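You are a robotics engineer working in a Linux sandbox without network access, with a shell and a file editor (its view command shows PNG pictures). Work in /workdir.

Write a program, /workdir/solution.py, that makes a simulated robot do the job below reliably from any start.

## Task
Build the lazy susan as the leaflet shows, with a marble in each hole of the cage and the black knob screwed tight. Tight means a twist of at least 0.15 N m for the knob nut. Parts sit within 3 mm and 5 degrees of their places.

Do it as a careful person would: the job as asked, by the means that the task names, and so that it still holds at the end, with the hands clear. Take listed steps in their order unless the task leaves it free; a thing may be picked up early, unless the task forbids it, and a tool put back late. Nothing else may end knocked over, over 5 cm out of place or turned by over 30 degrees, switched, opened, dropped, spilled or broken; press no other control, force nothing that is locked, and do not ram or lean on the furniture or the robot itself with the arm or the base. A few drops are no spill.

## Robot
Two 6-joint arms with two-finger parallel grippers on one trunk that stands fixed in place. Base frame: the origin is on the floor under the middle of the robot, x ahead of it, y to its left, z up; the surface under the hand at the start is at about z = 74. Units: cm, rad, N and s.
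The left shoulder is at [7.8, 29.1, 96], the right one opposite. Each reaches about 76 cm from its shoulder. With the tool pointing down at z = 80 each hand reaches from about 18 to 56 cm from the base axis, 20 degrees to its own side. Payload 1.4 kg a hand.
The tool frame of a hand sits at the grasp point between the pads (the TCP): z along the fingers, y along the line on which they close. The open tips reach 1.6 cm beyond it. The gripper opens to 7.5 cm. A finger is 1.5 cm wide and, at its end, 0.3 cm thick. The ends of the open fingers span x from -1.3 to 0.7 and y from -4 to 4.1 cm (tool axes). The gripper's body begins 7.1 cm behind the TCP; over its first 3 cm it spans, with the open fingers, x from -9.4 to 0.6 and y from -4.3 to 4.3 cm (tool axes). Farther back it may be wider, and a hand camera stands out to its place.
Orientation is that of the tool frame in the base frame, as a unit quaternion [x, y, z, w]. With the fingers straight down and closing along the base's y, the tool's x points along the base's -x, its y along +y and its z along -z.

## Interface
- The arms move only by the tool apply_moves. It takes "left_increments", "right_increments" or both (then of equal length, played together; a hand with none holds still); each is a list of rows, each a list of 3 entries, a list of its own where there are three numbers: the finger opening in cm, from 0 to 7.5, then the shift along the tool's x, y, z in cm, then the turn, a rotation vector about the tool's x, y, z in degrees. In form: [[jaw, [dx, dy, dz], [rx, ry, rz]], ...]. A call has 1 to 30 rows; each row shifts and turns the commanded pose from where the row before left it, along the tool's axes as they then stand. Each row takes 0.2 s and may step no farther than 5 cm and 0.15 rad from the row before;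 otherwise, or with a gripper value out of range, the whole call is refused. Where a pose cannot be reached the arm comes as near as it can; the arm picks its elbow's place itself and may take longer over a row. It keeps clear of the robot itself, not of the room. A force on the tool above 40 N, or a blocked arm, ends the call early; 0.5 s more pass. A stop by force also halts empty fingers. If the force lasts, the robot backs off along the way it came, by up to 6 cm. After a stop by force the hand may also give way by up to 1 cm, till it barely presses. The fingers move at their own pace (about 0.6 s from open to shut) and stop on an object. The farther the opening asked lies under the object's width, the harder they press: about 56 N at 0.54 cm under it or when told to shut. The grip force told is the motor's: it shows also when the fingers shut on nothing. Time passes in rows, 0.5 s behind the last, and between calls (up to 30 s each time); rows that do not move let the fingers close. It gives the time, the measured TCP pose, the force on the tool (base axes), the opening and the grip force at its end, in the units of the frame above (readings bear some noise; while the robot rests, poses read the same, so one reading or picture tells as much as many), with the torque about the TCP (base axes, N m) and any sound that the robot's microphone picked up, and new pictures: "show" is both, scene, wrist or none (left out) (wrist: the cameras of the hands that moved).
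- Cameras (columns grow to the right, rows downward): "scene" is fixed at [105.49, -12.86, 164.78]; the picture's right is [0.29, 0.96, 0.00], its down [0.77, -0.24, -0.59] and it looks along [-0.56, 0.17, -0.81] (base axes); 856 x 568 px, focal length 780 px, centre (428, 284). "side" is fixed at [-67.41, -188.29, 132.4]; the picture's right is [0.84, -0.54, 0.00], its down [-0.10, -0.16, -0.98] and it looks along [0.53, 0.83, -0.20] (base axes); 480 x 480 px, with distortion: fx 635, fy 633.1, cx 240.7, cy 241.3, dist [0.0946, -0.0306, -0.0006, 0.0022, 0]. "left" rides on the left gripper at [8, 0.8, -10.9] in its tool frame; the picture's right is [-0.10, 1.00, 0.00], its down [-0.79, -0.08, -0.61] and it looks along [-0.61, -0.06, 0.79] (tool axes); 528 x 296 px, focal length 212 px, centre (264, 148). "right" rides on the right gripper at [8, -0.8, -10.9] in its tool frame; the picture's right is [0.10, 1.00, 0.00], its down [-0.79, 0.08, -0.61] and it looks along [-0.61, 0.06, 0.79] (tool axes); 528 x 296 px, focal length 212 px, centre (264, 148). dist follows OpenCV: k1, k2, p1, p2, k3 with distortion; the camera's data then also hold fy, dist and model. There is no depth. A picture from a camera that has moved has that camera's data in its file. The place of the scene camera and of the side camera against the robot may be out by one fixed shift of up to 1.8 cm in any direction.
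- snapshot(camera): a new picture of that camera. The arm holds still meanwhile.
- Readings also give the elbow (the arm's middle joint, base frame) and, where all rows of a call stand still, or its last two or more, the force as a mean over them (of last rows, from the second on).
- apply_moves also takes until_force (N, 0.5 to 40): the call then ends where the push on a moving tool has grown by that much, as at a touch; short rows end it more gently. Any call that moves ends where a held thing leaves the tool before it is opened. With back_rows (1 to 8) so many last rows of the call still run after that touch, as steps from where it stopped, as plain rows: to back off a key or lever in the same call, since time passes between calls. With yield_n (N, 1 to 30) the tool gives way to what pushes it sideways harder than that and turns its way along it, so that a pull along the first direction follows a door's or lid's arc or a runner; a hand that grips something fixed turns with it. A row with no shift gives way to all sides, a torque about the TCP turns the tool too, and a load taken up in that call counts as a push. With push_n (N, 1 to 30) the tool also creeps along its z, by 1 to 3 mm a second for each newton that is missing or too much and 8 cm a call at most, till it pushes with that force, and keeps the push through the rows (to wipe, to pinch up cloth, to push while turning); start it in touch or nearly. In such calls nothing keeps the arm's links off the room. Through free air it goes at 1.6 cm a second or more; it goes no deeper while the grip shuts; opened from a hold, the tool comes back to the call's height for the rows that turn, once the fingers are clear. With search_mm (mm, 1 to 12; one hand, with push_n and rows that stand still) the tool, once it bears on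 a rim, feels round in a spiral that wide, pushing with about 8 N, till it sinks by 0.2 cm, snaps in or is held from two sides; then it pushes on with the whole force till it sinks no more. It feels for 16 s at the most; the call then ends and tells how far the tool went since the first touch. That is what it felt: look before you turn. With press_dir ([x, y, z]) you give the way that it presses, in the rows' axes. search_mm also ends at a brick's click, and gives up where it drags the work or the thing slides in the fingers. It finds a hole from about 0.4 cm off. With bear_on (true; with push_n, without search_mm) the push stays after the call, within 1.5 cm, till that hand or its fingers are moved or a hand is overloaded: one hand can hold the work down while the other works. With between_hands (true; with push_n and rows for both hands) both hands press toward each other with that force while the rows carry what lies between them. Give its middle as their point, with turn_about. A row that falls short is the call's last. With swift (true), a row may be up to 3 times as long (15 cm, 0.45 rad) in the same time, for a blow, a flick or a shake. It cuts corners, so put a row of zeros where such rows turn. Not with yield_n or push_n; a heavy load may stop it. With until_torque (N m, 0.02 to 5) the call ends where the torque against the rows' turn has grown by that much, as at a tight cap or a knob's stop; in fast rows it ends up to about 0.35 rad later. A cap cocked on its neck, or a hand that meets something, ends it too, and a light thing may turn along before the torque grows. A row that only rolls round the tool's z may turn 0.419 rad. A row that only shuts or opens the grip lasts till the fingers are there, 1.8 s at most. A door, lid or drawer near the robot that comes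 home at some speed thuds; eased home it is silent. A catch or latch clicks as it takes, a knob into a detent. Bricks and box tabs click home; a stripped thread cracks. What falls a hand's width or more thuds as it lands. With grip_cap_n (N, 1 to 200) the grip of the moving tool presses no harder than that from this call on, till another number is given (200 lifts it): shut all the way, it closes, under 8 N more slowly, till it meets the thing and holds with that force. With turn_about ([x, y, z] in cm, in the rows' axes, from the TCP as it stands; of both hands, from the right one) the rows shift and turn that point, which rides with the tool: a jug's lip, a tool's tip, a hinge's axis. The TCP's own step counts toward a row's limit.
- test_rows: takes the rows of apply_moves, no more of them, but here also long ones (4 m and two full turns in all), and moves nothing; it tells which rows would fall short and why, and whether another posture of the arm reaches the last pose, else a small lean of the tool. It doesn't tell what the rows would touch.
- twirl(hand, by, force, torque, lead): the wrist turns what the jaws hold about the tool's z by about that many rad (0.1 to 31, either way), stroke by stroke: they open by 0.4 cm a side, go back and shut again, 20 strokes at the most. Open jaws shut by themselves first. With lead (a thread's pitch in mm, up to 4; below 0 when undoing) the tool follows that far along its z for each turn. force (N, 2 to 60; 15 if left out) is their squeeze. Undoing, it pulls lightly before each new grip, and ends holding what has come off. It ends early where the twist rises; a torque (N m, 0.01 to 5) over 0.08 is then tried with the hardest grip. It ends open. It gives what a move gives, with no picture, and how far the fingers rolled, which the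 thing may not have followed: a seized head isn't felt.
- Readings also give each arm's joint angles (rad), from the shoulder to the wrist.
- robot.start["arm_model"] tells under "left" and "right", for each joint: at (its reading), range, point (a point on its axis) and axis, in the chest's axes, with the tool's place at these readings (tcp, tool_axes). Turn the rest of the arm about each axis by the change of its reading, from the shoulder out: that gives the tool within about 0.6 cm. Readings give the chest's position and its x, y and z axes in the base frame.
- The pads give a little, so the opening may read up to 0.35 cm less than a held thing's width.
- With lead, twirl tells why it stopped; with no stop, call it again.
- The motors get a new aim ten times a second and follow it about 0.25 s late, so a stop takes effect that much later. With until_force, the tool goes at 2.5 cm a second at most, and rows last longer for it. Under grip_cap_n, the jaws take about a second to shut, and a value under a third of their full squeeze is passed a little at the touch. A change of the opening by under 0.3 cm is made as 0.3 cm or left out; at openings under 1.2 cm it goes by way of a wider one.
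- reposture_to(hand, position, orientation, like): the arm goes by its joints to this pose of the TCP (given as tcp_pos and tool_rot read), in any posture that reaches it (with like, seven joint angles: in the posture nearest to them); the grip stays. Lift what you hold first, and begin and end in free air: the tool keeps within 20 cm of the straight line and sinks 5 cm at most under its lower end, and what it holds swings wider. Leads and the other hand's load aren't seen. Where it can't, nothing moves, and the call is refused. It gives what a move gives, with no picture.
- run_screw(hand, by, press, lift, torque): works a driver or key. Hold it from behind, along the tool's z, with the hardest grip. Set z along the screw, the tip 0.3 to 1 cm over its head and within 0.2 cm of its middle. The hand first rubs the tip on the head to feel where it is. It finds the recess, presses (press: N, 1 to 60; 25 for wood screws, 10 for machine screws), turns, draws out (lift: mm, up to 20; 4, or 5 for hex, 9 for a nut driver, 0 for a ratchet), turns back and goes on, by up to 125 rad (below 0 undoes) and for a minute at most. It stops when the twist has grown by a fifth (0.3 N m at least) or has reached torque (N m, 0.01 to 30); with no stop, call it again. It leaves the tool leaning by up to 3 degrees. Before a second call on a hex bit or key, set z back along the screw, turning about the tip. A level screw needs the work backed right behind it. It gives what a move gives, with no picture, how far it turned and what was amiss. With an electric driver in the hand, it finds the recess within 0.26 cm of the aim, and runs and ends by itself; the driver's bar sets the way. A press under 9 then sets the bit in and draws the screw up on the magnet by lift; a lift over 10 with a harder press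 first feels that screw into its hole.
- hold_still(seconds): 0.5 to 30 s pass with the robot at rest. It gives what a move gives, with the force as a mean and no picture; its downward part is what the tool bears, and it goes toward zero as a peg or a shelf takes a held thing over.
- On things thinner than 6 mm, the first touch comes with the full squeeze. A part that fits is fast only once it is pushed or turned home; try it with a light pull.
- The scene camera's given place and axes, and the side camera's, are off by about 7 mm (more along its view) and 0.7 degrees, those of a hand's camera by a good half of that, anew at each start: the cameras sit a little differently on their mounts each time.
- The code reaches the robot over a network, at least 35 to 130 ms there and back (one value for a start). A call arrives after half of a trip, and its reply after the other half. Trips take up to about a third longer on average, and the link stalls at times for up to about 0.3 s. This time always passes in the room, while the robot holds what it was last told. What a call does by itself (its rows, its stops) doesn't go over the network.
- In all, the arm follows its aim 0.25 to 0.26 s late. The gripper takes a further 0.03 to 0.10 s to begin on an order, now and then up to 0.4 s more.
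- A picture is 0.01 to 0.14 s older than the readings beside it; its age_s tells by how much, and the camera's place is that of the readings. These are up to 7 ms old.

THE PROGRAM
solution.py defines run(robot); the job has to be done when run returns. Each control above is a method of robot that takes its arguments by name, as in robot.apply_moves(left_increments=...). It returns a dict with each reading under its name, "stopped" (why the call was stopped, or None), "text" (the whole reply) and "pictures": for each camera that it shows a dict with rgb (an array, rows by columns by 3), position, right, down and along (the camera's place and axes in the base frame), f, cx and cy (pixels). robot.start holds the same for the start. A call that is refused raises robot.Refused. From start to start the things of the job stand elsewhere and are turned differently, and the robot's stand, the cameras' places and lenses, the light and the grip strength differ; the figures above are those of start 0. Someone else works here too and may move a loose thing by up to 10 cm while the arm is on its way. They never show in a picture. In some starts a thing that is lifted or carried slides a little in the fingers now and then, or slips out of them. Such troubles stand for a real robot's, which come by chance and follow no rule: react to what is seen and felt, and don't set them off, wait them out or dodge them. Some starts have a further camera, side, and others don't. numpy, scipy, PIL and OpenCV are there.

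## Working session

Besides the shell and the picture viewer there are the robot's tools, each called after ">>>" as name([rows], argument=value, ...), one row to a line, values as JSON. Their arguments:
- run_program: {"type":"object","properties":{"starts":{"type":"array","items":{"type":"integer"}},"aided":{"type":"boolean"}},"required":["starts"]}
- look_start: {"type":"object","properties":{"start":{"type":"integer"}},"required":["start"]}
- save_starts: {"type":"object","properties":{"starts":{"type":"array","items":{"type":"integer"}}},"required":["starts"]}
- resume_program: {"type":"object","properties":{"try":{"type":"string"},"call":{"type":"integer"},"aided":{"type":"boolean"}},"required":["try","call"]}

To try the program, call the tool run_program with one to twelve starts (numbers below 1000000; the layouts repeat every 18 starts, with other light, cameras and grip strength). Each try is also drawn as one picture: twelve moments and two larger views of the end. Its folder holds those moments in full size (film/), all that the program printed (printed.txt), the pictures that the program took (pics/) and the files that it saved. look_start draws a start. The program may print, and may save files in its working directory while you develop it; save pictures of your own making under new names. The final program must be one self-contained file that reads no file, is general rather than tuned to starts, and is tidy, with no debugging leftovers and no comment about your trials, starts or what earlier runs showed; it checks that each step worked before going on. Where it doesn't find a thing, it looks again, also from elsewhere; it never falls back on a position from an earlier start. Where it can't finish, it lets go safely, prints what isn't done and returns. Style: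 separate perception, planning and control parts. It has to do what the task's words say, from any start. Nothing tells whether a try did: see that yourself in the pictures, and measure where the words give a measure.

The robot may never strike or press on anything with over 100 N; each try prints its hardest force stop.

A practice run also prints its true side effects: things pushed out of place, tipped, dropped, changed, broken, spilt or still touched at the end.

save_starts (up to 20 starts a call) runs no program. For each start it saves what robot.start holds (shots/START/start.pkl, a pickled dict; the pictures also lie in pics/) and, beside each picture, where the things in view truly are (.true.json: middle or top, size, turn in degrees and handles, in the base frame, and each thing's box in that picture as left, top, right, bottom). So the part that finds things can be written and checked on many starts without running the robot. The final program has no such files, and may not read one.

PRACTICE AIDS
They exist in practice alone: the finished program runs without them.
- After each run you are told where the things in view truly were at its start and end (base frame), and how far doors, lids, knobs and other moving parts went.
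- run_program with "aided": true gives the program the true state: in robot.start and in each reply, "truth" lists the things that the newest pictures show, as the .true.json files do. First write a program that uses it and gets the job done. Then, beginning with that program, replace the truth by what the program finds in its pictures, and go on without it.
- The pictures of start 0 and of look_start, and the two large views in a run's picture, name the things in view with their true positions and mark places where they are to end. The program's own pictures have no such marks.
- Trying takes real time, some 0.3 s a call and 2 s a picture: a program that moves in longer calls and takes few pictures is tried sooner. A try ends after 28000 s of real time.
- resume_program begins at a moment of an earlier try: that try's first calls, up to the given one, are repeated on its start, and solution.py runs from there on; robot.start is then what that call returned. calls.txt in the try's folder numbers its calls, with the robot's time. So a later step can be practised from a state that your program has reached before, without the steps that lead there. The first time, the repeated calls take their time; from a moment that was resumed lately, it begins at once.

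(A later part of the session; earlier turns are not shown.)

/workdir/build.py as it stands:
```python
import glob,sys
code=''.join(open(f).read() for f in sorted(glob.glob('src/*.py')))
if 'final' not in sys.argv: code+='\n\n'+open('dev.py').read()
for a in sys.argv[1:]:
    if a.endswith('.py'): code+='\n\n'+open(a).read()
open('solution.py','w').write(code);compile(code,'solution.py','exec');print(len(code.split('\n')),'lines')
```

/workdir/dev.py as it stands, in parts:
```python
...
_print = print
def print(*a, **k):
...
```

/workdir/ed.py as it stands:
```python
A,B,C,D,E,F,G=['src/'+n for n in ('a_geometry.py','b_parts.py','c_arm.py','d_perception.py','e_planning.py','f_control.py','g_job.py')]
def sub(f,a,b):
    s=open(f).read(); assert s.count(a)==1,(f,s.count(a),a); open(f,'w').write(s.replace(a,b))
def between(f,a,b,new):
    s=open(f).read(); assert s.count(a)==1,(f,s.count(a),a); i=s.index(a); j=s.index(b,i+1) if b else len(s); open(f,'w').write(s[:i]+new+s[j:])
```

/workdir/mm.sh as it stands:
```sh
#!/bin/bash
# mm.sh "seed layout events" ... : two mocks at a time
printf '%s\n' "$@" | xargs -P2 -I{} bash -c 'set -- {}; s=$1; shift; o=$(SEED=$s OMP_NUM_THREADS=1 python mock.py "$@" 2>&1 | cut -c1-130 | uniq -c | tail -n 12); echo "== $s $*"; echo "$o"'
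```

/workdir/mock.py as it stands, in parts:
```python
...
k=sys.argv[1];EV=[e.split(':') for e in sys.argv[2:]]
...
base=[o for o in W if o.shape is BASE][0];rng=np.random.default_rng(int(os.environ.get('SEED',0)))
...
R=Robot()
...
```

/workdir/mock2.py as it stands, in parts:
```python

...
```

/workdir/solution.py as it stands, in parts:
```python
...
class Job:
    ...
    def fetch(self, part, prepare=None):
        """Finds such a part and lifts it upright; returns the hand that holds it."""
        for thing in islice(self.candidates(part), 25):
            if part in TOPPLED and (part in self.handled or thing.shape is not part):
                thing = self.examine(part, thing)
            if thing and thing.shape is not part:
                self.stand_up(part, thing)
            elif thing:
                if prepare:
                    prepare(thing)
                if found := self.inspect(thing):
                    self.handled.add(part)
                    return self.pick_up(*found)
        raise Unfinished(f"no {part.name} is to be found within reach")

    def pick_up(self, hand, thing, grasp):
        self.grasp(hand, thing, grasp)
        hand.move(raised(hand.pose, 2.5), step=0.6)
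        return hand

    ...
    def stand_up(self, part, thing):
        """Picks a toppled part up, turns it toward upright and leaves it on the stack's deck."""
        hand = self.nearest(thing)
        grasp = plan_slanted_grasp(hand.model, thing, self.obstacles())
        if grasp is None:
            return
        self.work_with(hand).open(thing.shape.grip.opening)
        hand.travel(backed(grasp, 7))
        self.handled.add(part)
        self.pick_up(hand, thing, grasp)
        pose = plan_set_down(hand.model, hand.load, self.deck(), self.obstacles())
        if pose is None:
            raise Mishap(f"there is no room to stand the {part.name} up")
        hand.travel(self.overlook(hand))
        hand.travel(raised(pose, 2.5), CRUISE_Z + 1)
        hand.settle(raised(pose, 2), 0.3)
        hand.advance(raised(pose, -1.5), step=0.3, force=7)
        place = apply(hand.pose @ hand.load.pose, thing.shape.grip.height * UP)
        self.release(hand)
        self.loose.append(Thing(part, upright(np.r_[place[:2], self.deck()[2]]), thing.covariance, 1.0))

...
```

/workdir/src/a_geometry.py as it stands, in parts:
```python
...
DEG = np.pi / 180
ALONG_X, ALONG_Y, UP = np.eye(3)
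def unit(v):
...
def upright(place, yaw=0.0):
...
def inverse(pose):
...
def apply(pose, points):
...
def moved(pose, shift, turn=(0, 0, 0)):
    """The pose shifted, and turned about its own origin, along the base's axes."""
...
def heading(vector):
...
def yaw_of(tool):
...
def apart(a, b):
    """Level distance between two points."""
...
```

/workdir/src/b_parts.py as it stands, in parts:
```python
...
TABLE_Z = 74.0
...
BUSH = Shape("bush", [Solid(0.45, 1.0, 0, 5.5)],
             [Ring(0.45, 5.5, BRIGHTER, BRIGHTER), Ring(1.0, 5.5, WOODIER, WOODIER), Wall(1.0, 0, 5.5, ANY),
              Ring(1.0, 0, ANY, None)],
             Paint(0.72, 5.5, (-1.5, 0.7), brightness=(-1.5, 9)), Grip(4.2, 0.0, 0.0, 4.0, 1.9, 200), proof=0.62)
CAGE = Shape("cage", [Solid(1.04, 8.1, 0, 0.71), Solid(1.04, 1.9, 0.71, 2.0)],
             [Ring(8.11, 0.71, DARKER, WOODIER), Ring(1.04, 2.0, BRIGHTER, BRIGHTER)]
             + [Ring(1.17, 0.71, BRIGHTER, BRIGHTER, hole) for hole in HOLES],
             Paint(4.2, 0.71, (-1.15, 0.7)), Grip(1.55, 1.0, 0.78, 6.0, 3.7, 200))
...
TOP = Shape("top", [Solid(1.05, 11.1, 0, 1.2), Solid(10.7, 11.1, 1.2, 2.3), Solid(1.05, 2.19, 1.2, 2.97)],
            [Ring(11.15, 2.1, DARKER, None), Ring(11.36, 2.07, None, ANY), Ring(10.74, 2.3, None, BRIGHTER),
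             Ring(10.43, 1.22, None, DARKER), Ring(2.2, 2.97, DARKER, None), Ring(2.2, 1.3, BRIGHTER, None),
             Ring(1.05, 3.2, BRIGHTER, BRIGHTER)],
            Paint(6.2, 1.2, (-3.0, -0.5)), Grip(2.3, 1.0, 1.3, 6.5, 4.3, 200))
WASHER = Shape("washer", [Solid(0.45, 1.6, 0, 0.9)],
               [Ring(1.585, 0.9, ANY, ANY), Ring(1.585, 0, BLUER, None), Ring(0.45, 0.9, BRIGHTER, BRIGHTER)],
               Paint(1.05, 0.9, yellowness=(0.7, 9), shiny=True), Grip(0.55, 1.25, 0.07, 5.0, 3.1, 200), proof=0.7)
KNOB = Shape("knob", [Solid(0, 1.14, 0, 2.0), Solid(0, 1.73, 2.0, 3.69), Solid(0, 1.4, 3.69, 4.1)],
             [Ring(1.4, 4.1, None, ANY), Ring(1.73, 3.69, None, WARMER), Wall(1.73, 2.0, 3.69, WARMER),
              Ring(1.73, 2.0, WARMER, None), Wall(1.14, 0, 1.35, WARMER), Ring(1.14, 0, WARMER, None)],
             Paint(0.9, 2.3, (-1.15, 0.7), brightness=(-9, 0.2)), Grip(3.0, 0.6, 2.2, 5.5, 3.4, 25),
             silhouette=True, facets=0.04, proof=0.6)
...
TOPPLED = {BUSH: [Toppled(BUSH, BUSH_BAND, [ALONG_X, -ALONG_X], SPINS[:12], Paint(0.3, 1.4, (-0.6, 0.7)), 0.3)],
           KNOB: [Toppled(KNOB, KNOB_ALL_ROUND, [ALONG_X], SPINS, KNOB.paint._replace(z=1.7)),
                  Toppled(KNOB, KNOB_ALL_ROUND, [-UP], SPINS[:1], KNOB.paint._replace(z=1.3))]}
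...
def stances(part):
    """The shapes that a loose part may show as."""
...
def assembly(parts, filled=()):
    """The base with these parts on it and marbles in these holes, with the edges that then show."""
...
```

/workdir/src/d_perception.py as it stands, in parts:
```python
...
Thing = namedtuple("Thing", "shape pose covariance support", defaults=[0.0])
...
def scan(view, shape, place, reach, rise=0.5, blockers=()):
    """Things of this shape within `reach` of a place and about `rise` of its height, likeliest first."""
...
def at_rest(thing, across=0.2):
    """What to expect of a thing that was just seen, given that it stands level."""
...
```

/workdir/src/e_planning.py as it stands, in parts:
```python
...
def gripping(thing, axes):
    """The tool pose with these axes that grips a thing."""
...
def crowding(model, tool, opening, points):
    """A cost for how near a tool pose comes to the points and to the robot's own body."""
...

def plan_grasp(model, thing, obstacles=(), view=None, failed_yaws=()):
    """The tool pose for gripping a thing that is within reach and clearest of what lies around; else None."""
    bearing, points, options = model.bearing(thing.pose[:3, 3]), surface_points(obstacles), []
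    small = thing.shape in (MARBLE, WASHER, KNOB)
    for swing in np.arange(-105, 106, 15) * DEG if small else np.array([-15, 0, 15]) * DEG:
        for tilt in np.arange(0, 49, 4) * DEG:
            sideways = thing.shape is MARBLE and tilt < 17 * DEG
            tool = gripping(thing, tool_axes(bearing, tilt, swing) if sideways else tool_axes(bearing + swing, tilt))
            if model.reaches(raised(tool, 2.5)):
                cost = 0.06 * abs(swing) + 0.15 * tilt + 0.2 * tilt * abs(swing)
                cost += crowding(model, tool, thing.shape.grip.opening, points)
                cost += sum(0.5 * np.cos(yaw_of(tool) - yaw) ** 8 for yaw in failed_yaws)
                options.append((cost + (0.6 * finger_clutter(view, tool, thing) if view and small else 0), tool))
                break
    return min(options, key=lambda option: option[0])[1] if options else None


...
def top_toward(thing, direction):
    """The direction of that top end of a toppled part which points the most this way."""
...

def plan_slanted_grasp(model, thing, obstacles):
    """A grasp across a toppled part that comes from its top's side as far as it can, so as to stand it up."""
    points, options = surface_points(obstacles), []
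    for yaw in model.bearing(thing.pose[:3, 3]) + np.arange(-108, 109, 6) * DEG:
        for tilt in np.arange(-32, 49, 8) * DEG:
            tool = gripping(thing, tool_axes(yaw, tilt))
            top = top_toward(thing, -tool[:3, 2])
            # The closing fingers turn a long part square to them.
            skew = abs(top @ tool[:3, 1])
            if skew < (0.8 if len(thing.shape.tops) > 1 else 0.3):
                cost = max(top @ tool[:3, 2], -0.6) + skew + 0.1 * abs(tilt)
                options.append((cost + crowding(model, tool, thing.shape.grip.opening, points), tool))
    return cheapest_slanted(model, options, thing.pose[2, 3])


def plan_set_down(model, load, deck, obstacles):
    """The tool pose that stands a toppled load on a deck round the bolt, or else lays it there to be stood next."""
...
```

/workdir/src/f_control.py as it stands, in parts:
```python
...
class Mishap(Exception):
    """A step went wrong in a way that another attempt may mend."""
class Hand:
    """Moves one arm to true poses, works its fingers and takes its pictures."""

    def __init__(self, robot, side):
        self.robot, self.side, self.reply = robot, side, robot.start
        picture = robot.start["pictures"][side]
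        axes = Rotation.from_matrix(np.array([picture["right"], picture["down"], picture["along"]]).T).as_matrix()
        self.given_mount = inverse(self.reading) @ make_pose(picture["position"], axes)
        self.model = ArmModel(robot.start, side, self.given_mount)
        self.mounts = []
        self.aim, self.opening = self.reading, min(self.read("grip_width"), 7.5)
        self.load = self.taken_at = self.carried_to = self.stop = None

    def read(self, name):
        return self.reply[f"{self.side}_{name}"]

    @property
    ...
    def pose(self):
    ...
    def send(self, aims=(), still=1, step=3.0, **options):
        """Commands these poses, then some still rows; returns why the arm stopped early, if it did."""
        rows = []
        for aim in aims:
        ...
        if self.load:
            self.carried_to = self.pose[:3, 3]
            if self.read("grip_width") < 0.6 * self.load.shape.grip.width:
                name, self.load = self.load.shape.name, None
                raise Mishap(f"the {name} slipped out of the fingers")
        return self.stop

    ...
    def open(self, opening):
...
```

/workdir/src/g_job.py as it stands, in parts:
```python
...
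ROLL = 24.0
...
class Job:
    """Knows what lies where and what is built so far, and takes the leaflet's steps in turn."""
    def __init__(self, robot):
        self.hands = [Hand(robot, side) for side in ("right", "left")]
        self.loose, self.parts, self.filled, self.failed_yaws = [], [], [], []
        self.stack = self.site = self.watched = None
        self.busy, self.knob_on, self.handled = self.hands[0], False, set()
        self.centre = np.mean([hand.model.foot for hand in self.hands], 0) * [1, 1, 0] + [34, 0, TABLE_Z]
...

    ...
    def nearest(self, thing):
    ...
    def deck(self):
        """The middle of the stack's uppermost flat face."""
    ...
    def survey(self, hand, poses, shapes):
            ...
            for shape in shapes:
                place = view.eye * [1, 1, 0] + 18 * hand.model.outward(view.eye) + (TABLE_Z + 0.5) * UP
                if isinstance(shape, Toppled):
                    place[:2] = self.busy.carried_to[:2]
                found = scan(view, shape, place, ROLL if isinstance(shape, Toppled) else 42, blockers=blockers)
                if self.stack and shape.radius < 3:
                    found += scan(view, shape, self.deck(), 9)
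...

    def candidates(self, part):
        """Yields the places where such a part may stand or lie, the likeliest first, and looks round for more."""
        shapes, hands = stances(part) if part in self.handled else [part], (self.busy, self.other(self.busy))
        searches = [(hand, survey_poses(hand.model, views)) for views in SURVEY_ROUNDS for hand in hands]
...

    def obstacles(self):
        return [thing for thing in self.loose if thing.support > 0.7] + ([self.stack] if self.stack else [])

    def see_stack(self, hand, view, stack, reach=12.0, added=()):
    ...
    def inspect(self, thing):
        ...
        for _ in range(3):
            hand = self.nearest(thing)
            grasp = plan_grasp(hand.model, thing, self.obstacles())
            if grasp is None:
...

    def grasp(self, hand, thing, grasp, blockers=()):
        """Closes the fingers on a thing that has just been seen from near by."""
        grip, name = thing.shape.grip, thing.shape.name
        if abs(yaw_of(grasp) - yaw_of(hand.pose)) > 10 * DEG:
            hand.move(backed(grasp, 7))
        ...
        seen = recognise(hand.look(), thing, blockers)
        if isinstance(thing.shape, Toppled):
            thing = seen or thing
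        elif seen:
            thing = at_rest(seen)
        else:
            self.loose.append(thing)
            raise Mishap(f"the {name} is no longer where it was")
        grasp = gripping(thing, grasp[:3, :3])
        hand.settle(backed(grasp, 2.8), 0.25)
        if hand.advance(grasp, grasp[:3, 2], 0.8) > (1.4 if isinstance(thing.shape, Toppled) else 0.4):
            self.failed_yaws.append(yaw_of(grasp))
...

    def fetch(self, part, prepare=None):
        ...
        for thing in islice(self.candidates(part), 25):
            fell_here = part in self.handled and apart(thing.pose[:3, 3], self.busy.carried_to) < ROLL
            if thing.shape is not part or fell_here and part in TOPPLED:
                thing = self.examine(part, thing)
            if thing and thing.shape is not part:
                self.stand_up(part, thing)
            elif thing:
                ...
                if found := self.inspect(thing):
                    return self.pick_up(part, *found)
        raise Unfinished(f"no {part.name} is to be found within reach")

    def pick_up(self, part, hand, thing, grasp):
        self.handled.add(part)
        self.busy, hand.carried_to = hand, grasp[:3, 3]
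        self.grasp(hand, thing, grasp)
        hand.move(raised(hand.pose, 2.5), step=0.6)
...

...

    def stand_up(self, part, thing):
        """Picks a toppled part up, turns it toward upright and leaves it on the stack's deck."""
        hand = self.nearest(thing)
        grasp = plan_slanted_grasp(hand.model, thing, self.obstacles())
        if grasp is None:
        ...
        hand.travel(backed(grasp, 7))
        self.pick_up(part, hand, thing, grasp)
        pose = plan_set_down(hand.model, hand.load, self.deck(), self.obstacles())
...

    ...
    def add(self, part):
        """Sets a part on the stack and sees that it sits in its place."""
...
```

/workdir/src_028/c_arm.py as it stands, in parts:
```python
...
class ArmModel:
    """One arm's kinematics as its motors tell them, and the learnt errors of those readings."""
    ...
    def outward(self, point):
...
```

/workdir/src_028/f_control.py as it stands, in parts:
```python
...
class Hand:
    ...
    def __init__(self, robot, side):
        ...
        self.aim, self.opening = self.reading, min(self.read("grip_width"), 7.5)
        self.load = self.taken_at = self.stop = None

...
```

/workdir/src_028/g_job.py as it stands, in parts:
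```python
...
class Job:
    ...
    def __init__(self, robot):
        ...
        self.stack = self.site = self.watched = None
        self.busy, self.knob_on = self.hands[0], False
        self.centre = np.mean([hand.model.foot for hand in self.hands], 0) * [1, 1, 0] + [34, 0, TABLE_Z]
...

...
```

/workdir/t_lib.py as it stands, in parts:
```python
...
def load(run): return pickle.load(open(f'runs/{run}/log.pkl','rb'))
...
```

```bash
cd /workdir && python - <<'E'
from ed import *
sub(F,'''    """Moves one arm to true poses, works its fingers and takes its pictures."""

    def __init__(self, robot, side):
        self.robot, self.side, self.reply = robot, side, robot.start
''','''    """Moves one arm to true poses, works its fingers and takes its pictures.

    In `touched` it notes, by name, where each part last was between its fingers.
    """

    def __init__(self, robot, side, touched):
        self.robot, self.side, self.reply, self.touched = robot, side, robot.start, touched
''')
sub(F,"self.taken_at = self.carried_to = self.stop","self.taken_at = self.stop")
sub(F,'''            self.carried_to = self.pose[:3, 3]
            if self.read("grip_width") < 0.6 * self.load.shape.grip.width:
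                name, self.load = self.load.shape.name, None
                raise Mishap(f"the {name} slipped out of the fingers")
''','''            shape = self.load.shape
            self.touched[shape.name] = self.pose[:3, 3]
            if self.read("grip_width") < 0.6 * shape.grip.width:
                self.load = None
                raise Mishap(f"the {shape.name} slipped out of the fingers")
''')
sub(G,'''        self.hands = [Hand(robot, side) for side in ("right", "left")]
''','''        self.touched = {}
        self.hands = [Hand(robot, side, self.touched) for side in ("right", "left")]
''')
sub(G,"self.busy, self.knob_on, self.handled = self.hands[0], False, set()","self.busy, self.knob_on = self.hands[0], False")
sub(G,'''                place = view.eye * [1, 1, 0] + 18 * hand.model.outward(view.eye) + (TABLE_Z + 0.5) * UP
                if isinstance(shape, Toppled):
                    place[:2] = self.busy.carried_to[:2]
                found = scan(view, shape, place, ROLL if isinstance(shape, Toppled) else 42, blockers=blockers)
''','''                ahead = view.eye + 18 * hand.model.outward(view.eye)
                place, reach = (self.touched[shape.name], ROLL) if isinstance(shape, Toppled) else (ahead, 42)
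                found = scan(view, shape, np.r_[place[:2], TABLE_Z + 0.5], reach, blockers=blockers)
''')
sub(G,"stances(part) if part in self.handled else [part], (self.busy","stances(part) if part.name in self.touched else [part], (self.busy")
sub(G,'''        return [thing for thing in self.loose if thing.support > 0.7] + ([self.stack] if self.stack else [])
''','''        sure = [thing for thing in self.loose if thing.support > 0.7 and not isinstance(thing.shape, Toppled)]
        return sure + ([self.stack] if self.stack else [])
''')
sub(G,'''        grip, name = thing.shape.grip, thing.shape.name
''','''        grip, name, toppled = thing.shape.grip, thing.shape.name, isinstance(thing.shape, Toppled)
''')
sub(G,'''        if isinstance(thing.shape, Toppled):
            thing = seen or thing
        elif seen:
            thing = at_rest(seen)
        else:
            self.loose.append(thing)
            raise Mishap(f"the {name} is no longer where it was")
        grasp = gripping(thing, grasp[:3, :3])
''','''        if not (seen or toppled):
            self.loose.append(thing)
            raise Mishap(f"the {name} is no longer where it was")
        thing = seen or thing if toppled else at_rest(seen)
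        grasp, self.touched[name] = gripping(thing, grasp[:3, :3]), thing.pose[:3, 3]
''')
sub(G,"(1.4 if isinstance(thing.shape, Toppled) else 0.4)","(1.4 if toppled else 0.4)")
sub(G,'''            fell_here = part in self.handled and apart(thing.pose[:3, 3], self.busy.carried_to) < ROLL
''','''            fell_here = part.name in self.touched and apart(thing.pose[:3, 3], self.touched[part.name]) < ROLL
''')
sub(G,"self.pick_up(part, *found)","self.pick_up(*found)")
sub(G,'''    def pick_up(self, part, hand, thing, grasp):
        self.handled.add(part)
        self.busy, hand.carried_to = hand, grasp[:3, 3]
''','''    def pick_up(self, hand, thing, grasp):
''')
sub(G,"self.pick_up(part, hand, thing, grasp)","self.pick_up(hand, thing, grasp)")
sub(G,"plan_slanted_grasp(hand.model, thing, self.obstacles())","plan_slanted_grasp(hand.model, thing, self.obstacles(), self.failed_yaws)")
sub(E,"def plan_slanted_grasp(model, thing, obstacles):","def plan_slanted_grasp(model, thing, obstacles, failed_yaws):")
sub(E,"                cost = max(top @ tool[:3, 2], -0.6) + skew + 0.1 * abs(tilt)\n","                cost = max(top @ tool[:3, 2], -0.6) + skew + 0.1 * abs(tilt) + repetition(tool, failed_yaws)\n")
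sub(E,'''                cost += crowding(model, tool, thing.shape.grip.opening, points)
                cost += sum(0.5 * np.cos(yaw_of(tool) - yaw) ** 8 for yaw in failed_yaws)
''','''                cost += crowding(model, tool, thing.shape.grip.opening, points) + repetition(tool, failed_yaws)
''')
sub(E,"def plan_grasp(",'''def repetition(tool, failed_yaws):
    """A cost for coming at a thing the way that has failed before."""
    return sum(0.5 * np.cos(yaw_of(tool) - yaw) ** 8 for yaw in failed_yaws)


def plan_grasp(''')
sub(G,"    def stand_up(self, part, thing):","    def stand_up(self, thing):")
sub(G,"self.stand_up(part, thing)","self.stand_up(thing)")
sub(G,'''        hand = self.nearest(thing)
        grasp = plan_slanted_grasp(''','''        hand, part = self.nearest(thing), thing.shape.part
        grasp = plan_slanted_grasp(''')
E
python build.py && ./mm.sh "1 0 slip:knob:lying" "2 3 slip:bush:lying" "3 5 slip:knob:upside" "4 7 slip:bush:lying slip:knob:lying" "5 1" "6 11 slip:cage move:3:6:5"
```

```text
1979 lines
== 2 3 slip:bush:lying
      1   [slip] bush [ 62.5 -30.   74. ]
      1 Trying again: the bush slipped out of the fingers.
      1   [grip lying] skew -0.03 yaw -44 tilt 40
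      1   [set down] bush [-3.76 -5.02  0.54] [0.01 0.01 1.  ]
      1 The lazy susan is built.
      1 t 1084 calls 740 on: ['bu', 'ca', 'ma', 'ma', 'ma', 'ma', 'ma', 'ma', 'to', 'wa', 'kn'] base [30.09  1.41 74.  ] turn 2330
== 1 0 slip:knob:lying
      1   [grip lying] skew -0.05 yaw -69 tilt 31
      1   [set down] knob [-2.56  2.51  5.09] [-0.39  0.9   0.18]
      1   [grip lying] skew -0.05 yaw -69 tilt 31
      1   [set down] knob [-2.56  2.52  5.05] [-0.39  0.9   0.2 ]
      1   [grip lying] skew -0.05 yaw -69 tilt 31
      1   [set down] knob [-2.57  2.52  5.01] [-0.39  0.9   0.21]
      1   [grip lying] skew -0.05 yaw -69 tilt 39
      1   [set down] knob [1.07 3.71 4.97] [-0.39  0.89  0.22]
      1   [grip lying] skew -0.05 yaw -69 tilt 39
      1   [set down] knob [-4.32  4.82  5.4 ] [0.19 0.13 0.97]
      1 Stopped: no knob is to be found within reach. Not done: the knob screwed tight.
      1 t 1544 calls 1150 on: ['bu', 'ca', 'ma', 'ma', 'ma', 'ma', 'ma', 'ma', 'to', 'wa'] base [29.98  0.02 74.  ] turn 0
== 3 5 slip:knob:upside
      1   [slip] knob [ 20.66 -36.83  74.  ]
      1 Trying again: the knob slipped out of the fingers.
      1   [set down] knob [-2.4   2.68  5.72] [-0.5   0.86  0.01]
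      1   [grip lying] skew -0.01 yaw 121 tilt -17
      1   [set down] knob [ 1.64 -3.06  5.5 ] [ 0.7  -0.71  0.01]
      1   [grip lying] skew -0.03 yaw -44 tilt -32
      1   [set down] knob [-0.15 -6.1   5.4 ] [ 0.02 -0.01  1.  ]
      1 The lazy susan is built.
      1 t 1208 calls 822 on: ['bu', 'ca', 'ma', 'ma', 'ma', 'ma', 'ma', 'ma', 'to', 'wa', 'kn'] base [30.05 -5.96 74.  ] turn 2330
== 4 7 slip:bush:lying slip:knob:lying
      1   [slip] bush [ 62.45 -30.01  74.  ]
      1 Trying again: the bush slipped out of the fingers.
      1   [grip lying] skew 0.04 yaw 31 tilt 40
      1   [set down] bush [-0.16 -6.06  0.76] [0.02 0.01 1.  ]
      1   [slip] knob [ 42.77 -30.31  74.  ]
      1 Trying again: the knob slipped out of the fingers.
      1   [grip lying] skew -0.01 yaw 38 tilt 40
      1   [set down] knob [-3.66 -5.03  5.4 ] [0.02 0.01 1.  ]
      1 The lazy susan is built.
      1 t 1173 calls 804 on: ['bu', 'ca', 'ma', 'ma', 'ma', 'ma', 'ma', 'ma', 'to', 'wa', 'kn'] base [29.99 -0.02 74.  ] turn 2330
== 5 1
      1 The lazy susan is built.
      1 t 995 calls 669 on: ['bu', 'ca', 'ma', 'ma', 'ma', 'ma', 'ma', 'ma', 'to', 'wa', 'kn'] base [35.05  1.45 74.  ] turn 2330
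== 6 11 slip:cage move:3:6:5
      1   [slip] cage [ 59.01 -27.99  74.  ]
      1 Trying again: the cage slipped out of the fingers.
      1   [moved] [38.05  6.47 74.  ]
      1 Trying again: the cage has turned since its marbles were counted.
      1   [set down] marble [  7.38 -24.43  -0.13] [-0. -0.  1.]
      1 Stopped: 5 attempts weren't enough. Not done: the knob screwed tight.
      1 t 1241 calls 843 on: ['bu', 'ca', 'ma', 'ma', 'ma', 'ma', 'ma', 'ma', 'to', 'wa', 'kn'] base [32.02  1.53 74.  ] turn 2354
```

```bash
cd /workdir && HOOKS=1 SEED=6 python mock.py 11 slip:cage move:3:6:5 2>&1 | tail -5; grep -E "FIT|PRINT|shut" say.txt | tail -22 | sed -E 's/ +/ /g' | cut -c1-150; rm say.txt log.pkl
```

```text
  [moved] [38.05  6.47 74.  ]
Trying again: the cage has turned since its marbles were counted.
  [set down] marble [  7.38 -24.43  -0.13] [-0. -0.  1.]
Stopped: 5 attempts weren't enough. Not done: the knob screwed tight.
t 1241 calls 843 on: ['bu', 'ca', 'ma', 'ma', 'ma', 'ma', 'ma', 'ma', 'to', 'wa', 'kn'] base [32.02  1.53 74.  ] turn 2354
1187.3 c809 . r shut<regrip_knob<screw_knob n 3 p [31.97 1.5 86.89] yt 87 nan lag [-0. 0. 0.] F [0 0 0] Tz 0.51202125713848 w 3.4 
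1193.8 c814 FIT 139 find_again stack [32.02 1.56 73.94] sup 0.95 sd [0.03 0.03 0.03] 0.0s
1193.8 c814 FIT 139 recognise knob [31.95 1.5 83.08] sup 0.95 sd [0.03 0.03 0.03] 0.0s
1193.8 c814 FIT 139 recognise knob [32.04 1.53 83.01] sup 0.95 sd [0.03 0.03 0.03] 0.0s
1195.8 c816 FIT 140 find_again stack [32.02 1.57 73.97] sup 0.95 sd [0.03 0.03 0.03] 0.0s
1195.8 c816 FIT 140 recognise knob [32. 1.54 83.06] sup 0.95 sd [0.03 0.03 0.03] 0.0s
1195.8 c816 FIT 140 recognise knob [32.03 1.58 83.04] sup 0.95 sd [0.03 0.03 0.03] 0.0s
1206.9 c821 FIT 141 recognise stack [31.98 1.44 74.05] sup 0.95 sd [0.03 0.03 0.03] 0.0s
1209.1 c823 . r shut<regrip_knob<screw_knob n 3 p [31.97 1.39 86.91] yt 86 nan lag [0. 0. 0.] F [0 0 0] Tz 0.5840210921484867 w 3.4 
1215.6 c828 FIT 142 find_again stack [32.01 1.54 74.02] sup 0.95 sd [0.03 0.03 0.03] 0.0s
1215.6 c828 FIT 142 recognise knob [32.08 1.57 83.07] sup 0.95 sd [0.03 0.03 0.03] 0.0s
1215.6 c828 FIT 142 recognise knob [32.03 1.52 83.05] sup 0.95 sd [0.03 0.03 0.03] 0.0s
1217.6 c830 FIT 143 find_again stack [31.99 1.54 74.04] sup 0.95 sd [0.03 0.03 0.03] 0.0s
1217.6 c830 FIT 143 recognise knob [32.05 1.54 83. ] sup 0.95 sd [0.03 0.03 0.03] 0.0s
1217.6 c830 FIT 143 recognise knob [31.99 1.5 83.02] sup 0.95 sd [0.03 0.03 0.03] 0.0s
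1228.7 c835 FIT 144 recognise stack [32.04 1.55 74.02] sup 0.95 sd [0.03 0.03 0.03] 0.0s
1230.9 c837 . r shut<regrip_knob<screw_knob n 3 p [32.03 1.5 86.76] yt 86 nan lag [ 0. -0. 0.] F [0 0 0] Tz 0.6560209285678975 w 3.4 
1237.4 c842 FIT 145 find_again stack [32.06 1.49 73.99] sup 0.95 sd [0.03 0.03 0.03] 0.0s
1237.4 c842 FIT 145 recognise knob [32.04 1.56 83. ] sup 0.95 sd [0.03 0.03 0.03] 0.0s
1237.4 c842 FIT 145 recognise knob [32. 1.58 83.06] sup 0.95 sd [0.03 0.03 0.03] 0.0s
1237.4 c842 PRINT Stopped: 5 attempts weren't enough. Not done: the knob screwed tight.
1240.7 c843 PRINT t 1241 calls 843 on: ['bu', 'ca', 'ma', 'ma', 'ma', 'ma', 'ma', 'ma', 'to', 'wa', 'kn'] base [32.02 1.53 74. ] turn 2354
```

```bash
cd /workdir && cat > x_dbg.py <<'E'
_st=Job.stroke
def stroke(s,hand,tw):
    r=_st(s,hand,tw); k=[o for o in W if o.shape is KNOB][0]; _print('stroke',r,k.pose[:3,3]-base.pose[:3,3],round(R.turn)); return r
Job.stroke=stroke
E
python build.py x_dbg.py; HOOKS=1 SEED=6 python mock.py 11 slip:cage move:3:6:5 2>&1 | grep stroke | awk 'NR%3==1'; HOOKS=1 SEED=5 python mock.py 1 2>&1 | grep stroke | awk 'NR%3==1'; rm say.txt log.pkl x_dbg.py; python build.py
```

```text
1985 lines
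stroke False [-0.08  0.05  9.11] 108
stroke False [-0.01  0.19  9.11] 432
stroke False [0.08 0.14 9.1 ] 756
stroke False [0.04 0.16 9.09] 1080
stroke False [-0.04  0.09  9.08] 1404
stroke False [-0.06  0.14  9.07] 1728
stroke False [-0.02  0.14  9.07] 2052
stroke True [-0.05  0.1   9.05] 2330
stroke True [ 0.   -0.    9.03] 2348
stroke False [ 0.05 -0.24  9.11] 108
stroke False [ 0.07 -0.13  9.  ] 432
stroke False [ 0.01 -0.18  8.89] 756
stroke False [ 0.07 -0.14  8.77] 1080
stroke False [ 0.13 -0.19  8.66] 1404
stroke False [ 0.05 -0.17  8.55] 1728
stroke False [ 0.01 -0.1   8.44] 2052
stroke True [ 0.14 -0.16  8.34] 2330
1979 lines
```

```bash
cd /workdir && cat > tl.py <<'E'
from lv import *
from multiprocessing import Pool
st=pickle.load(open('shots/2/start.pkl','rb'));M=[ArmModel(st,s,np.eye(4)) for s in ('right','left')]
def go(seed):
    rng=np.random.default_rng(seed);part=KNOB if seed%3 else BUSH
    site=np.array([rng.uniform(29,35),rng.uniform(-6,3),74]);parts=[] if part is BUSH else [BUSH,CAGE,TOP,WASHER]
    stack=Thing(assembly(parts),upright(site),None);deck=site+(2 if part is BUSH else 5.4)*UP
    while True:
        p=np.array([rng.uniform(22,62),rng.uniform(-55,5),74])
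        if apart(p,site)>14: break
    k=int(part is KNOB and rng.random()<.15)
    t=Thing(TOPPLED[part][k],upright(p,rng.uniform(-np.pi,np.pi)),None);hist=[]
    for n in range(5):
        m=min(M,key=lambda m:apart(m.foot,t.pose[:3,3]));g=plan_slanted_grasp(m,t,[stack],[])
        if g is None: return part.name[0]+str(k),'nograsp%d'%n,p,hist
        top=top_toward(t,-g[:3,2])
        if abs(top[2])<.5:
            y=g[:3,1];nrm=unit(top-(top@y)*y);t=t._replace(pose=moved(t.pose,0,(heading(nrm)-heading(top))*UP))
        load=t._replace(pose=inverse(g)@t.pose);s=plan_set_down(m,load,deck,[stack])
        if s is None: return part.name[0]+str(k),'nodown%d'%n,p,hist
        top=s[:3,:3]@top_toward(load,-UP);mid=apply(s@load.pose,t.shape.grip.height*UP)
        hist.append((round(np.arcsin(-g[2,0])/DEG),(mid-site)[:2].round().tolist(),round(heading(top)/DEG)))
        if top[2]>.95: return part.name[0]+str(k),'ok%d'%n,p,hist
        t=Thing(TOPPLED[part][0],upright(np.r_[mid[:2],deck[2]],heading(top)),None)
    return part.name[0]+str(k),'loop',p,hist
R=Pool(2).map(go,range(int(sys.argv[1])))
from collections import Counter
print(sorted(Counter(r[:2] for r in R).items()))
for r in [r for r in R if not r[1].startswith('ok')][:8]: print(r[0],r[1],r[2].round(),r[3][:3])
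E
time OMP_NUM_THREADS=1 python tl.py 90
```

```text
[(('b0', 'loop'), 2), (('b0', 'ok0'), 26), (('b0', 'ok1'), 2), (('k0', 'loop'), 6), (('k0', 'nograsp0'), 1), (('k0', 'ok0'), 32), (('k0', 'ok1'), 8), (('k0', 'ok2'), 2), (('k1', 'loop'), 1), (('k1', 'ok1'), 8), (('k1', 'ok2'), 2)]
b0 loop [ 37. -33.  74.] [(32, [-4.0, -5.0], -119), (32, [-4.0, -5.0], -119), (32, [-4.0, -5.0], -119)]
k0 loop [ 44. -33.  74.] [(-16, [-4.0, 5.0], 132), (40, [-4.0, 5.0], 129), (40, [-4.0, 5.0], 129)]
b0 loop [ 33. -50.  74.] [(24, [-4.0, -5.0], -130), (24, [-4.0, -5.0], -130), (24, [-4.0, -5.0], -130)]
k0 loop [ 27. -24.  74.] [(0, [-4.0, -5.0], -131), (32, [-4.0, -5.0], -116), (32, [-4.0, -5.0], -116)]
k0 loop [ 32. -16.  74.] [(24, [-4.0, -5.0], -126), (32, [-4.0, -5.0], -111), (32, [-4.0, -5.0], -111)]
k1 loop [59.  2. 74.] [(48, [-4.0, 5.0], -142), (24, [-4.0, 5.0], 128), (32, [-4.0, 5.0], 128)]
k0 loop [ 26. -15.  74.] [(8, [4.0, -5.0], -37), (32, [-4.0, -5.0], -112), (32, [-4.0, -5.0], -112)]
k0 loop [ 43. -37.  74.] [(-16, [-4.0, 5.0], 135), (32, [-4.0, 5.0], 126), (32, [-4.0, 5.0], 126)]
real	0m34.925s
user	1m6.278s
sys	0m0.061s
```

```bash
cd /workdir; ls; wc -l src/*; cat build.py; cat tl.py; cat mm.sh
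```

```text
b1.py
b2.py
b3.py
ba.pkl
ba.py
ba2.pkl
ba2.py
ba3.py
bd.py
build.py
cal0.py
cal0_data.py
dev.py
e1.py
e2.py
e3.py
e4.py
e5.py
e6.py
e7.py
e8.py
e9.py
ed.py
ev.sh
fb.py
fitshape.py
fm.py
j1.py
jt.py
kin.py
ld.py
lv.py
mm.sh
mock.py
mock2.py
mont.py
op.py
op2.py
op3.py
p1.py
p2.py
p3.py
p4.py
pics
pj.py
pm.pkl
pm.py
pv.py
pw.py
r20.py
reach_knob.py
rf.py
runs
s.sh
sc.py
shots
show.sh
sl.py
sol_023_dev.py
solution.py
src
src_025
src_028
st.py
st2.py
st3.py
st4.py
st5.py
start0
t1.py
t2.py
t3.py
t4.py
t5.py
t6.py
t7.py
t8.py
t9.py
t_lib.py
te.py
tl.py
tp.py
ts.py
ts2.py
ts3.py
v
vis.py
w1.py
w2.py
w3.py
w4.py
w5.py
w6.py
wb.pkl
wb.py
x2.py
x_catch.py
x_drop.py
x_short.py
xlib.py
z1.py
z2.py
  110 src/a_geometry.py
  239 src/b_parts.py
  154 src/c_arm.py
  314 src/d_perception.py
  217 src/e_planning.py
  188 src/f_control.py
  672 src/g_job.py
 1894 total
import glob,sys
code=''.join(open(f).read() for f in sorted(glob.glob('src/*.py')))
if 'final' not in sys.argv: code+='\n\n'+open('dev.py').read()
for a in sys.argv[1:]:
    if a.endswith('.py'): code+='\n\n'+open(a).read()
open('solution.py','w').write(code);compile(code,'solution.py','exec');print(len(code.split('\n')),'lines')
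from lv import *
from multiprocessing import Pool
st=pickle.load(open('shots/2/start.pkl','rb'));M=[ArmModel(st,s,np.eye(4)) for s in ('right','left')]
def go(seed):
    rng=np.random.default_rng(seed);part=KNOB if seed%3 else BUSH
    site=np.array([rng.uniform(29,35),rng.uniform(-6,3),74]);parts=[] if part is BUSH else [BUSH,CAGE,TOP,WASHER]
    stack=Thing(assembly(parts),upright(site),None);deck=site+(2 if part is BUSH else 5.4)*UP
    while True:
        p=np.array([rng.uniform(22,62),rng.uniform(-55,5),74])
        if apart(p,site)>14: break
    k=int(part is KNOB and rng.random()<.15)
    t=Thing(TOPPLED[part][k],upright(p,rng.uniform(-np.pi,np.pi)),None);hist=[]
    for n in range(5):
        m=min(M,key=lambda m:apart(m.foot,t.pose[:3,3]));g=plan_slanted_grasp(m,t,[stack],[])
        if g is None: return part.name[0]+str(k),'nograsp%d'%n,p,hist
        top=top_toward(t,-g[:3,2])
        if abs(top[2])<.5:
            y=g[:3,1];nrm=unit(top-(top@y)*y);t=t._replace(pose=moved(t.pose,0,(heading(nrm)-heading(top))*UP))
        load=t._replace(pose=inverse(g)@t.pose);s=plan_set_down(m,load,deck,[stack])
        if s is None: return part.name[0]+str(k),'nodown%d'%n,p,hist
        top=s[:3,:3]@top_toward(load,-UP);mid=apply(s@load.pose,t.shape.grip.height*UP)
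        hist.append((round(np.arcsin(-g[2,0])/DEG),(mid-site)[:2].round().tolist(),round(heading(top)/DEG)))
        if top[2]>.95: return part.name[0]+str(k),'ok%d'%n,p,hist
        t=Thing(TOPPLED[part][0],upright(np.r_[mid[:2],deck[2]],heading(top)),None)
    return part.name[0]+str(k),'loop',p,hist
R=Pool(2).map(go,range(int(sys.argv[1])))
from collections import Counter
print(sorted(Counter(r[:2] for r in R).items()))
for r in [r for r in R if not r[1].startswith('ok')][:8]: print(r[0],r[1],r[2].round(),r[3][:3])
#!/bin/bash
# mm.sh "seed layout events" ... : two mocks at a time
printf '%s\n' "$@" | xargs -P2 -I{} bash -c 'set -- {}; s=$1; shift; o=$(SEED=$s OMP_NUM_THREADS=1 python mock.py "$@" 2>&1 | cut -c1-130 | uniq -c | tail -n 12); echo "== $s $*"; echo "$o"'
```

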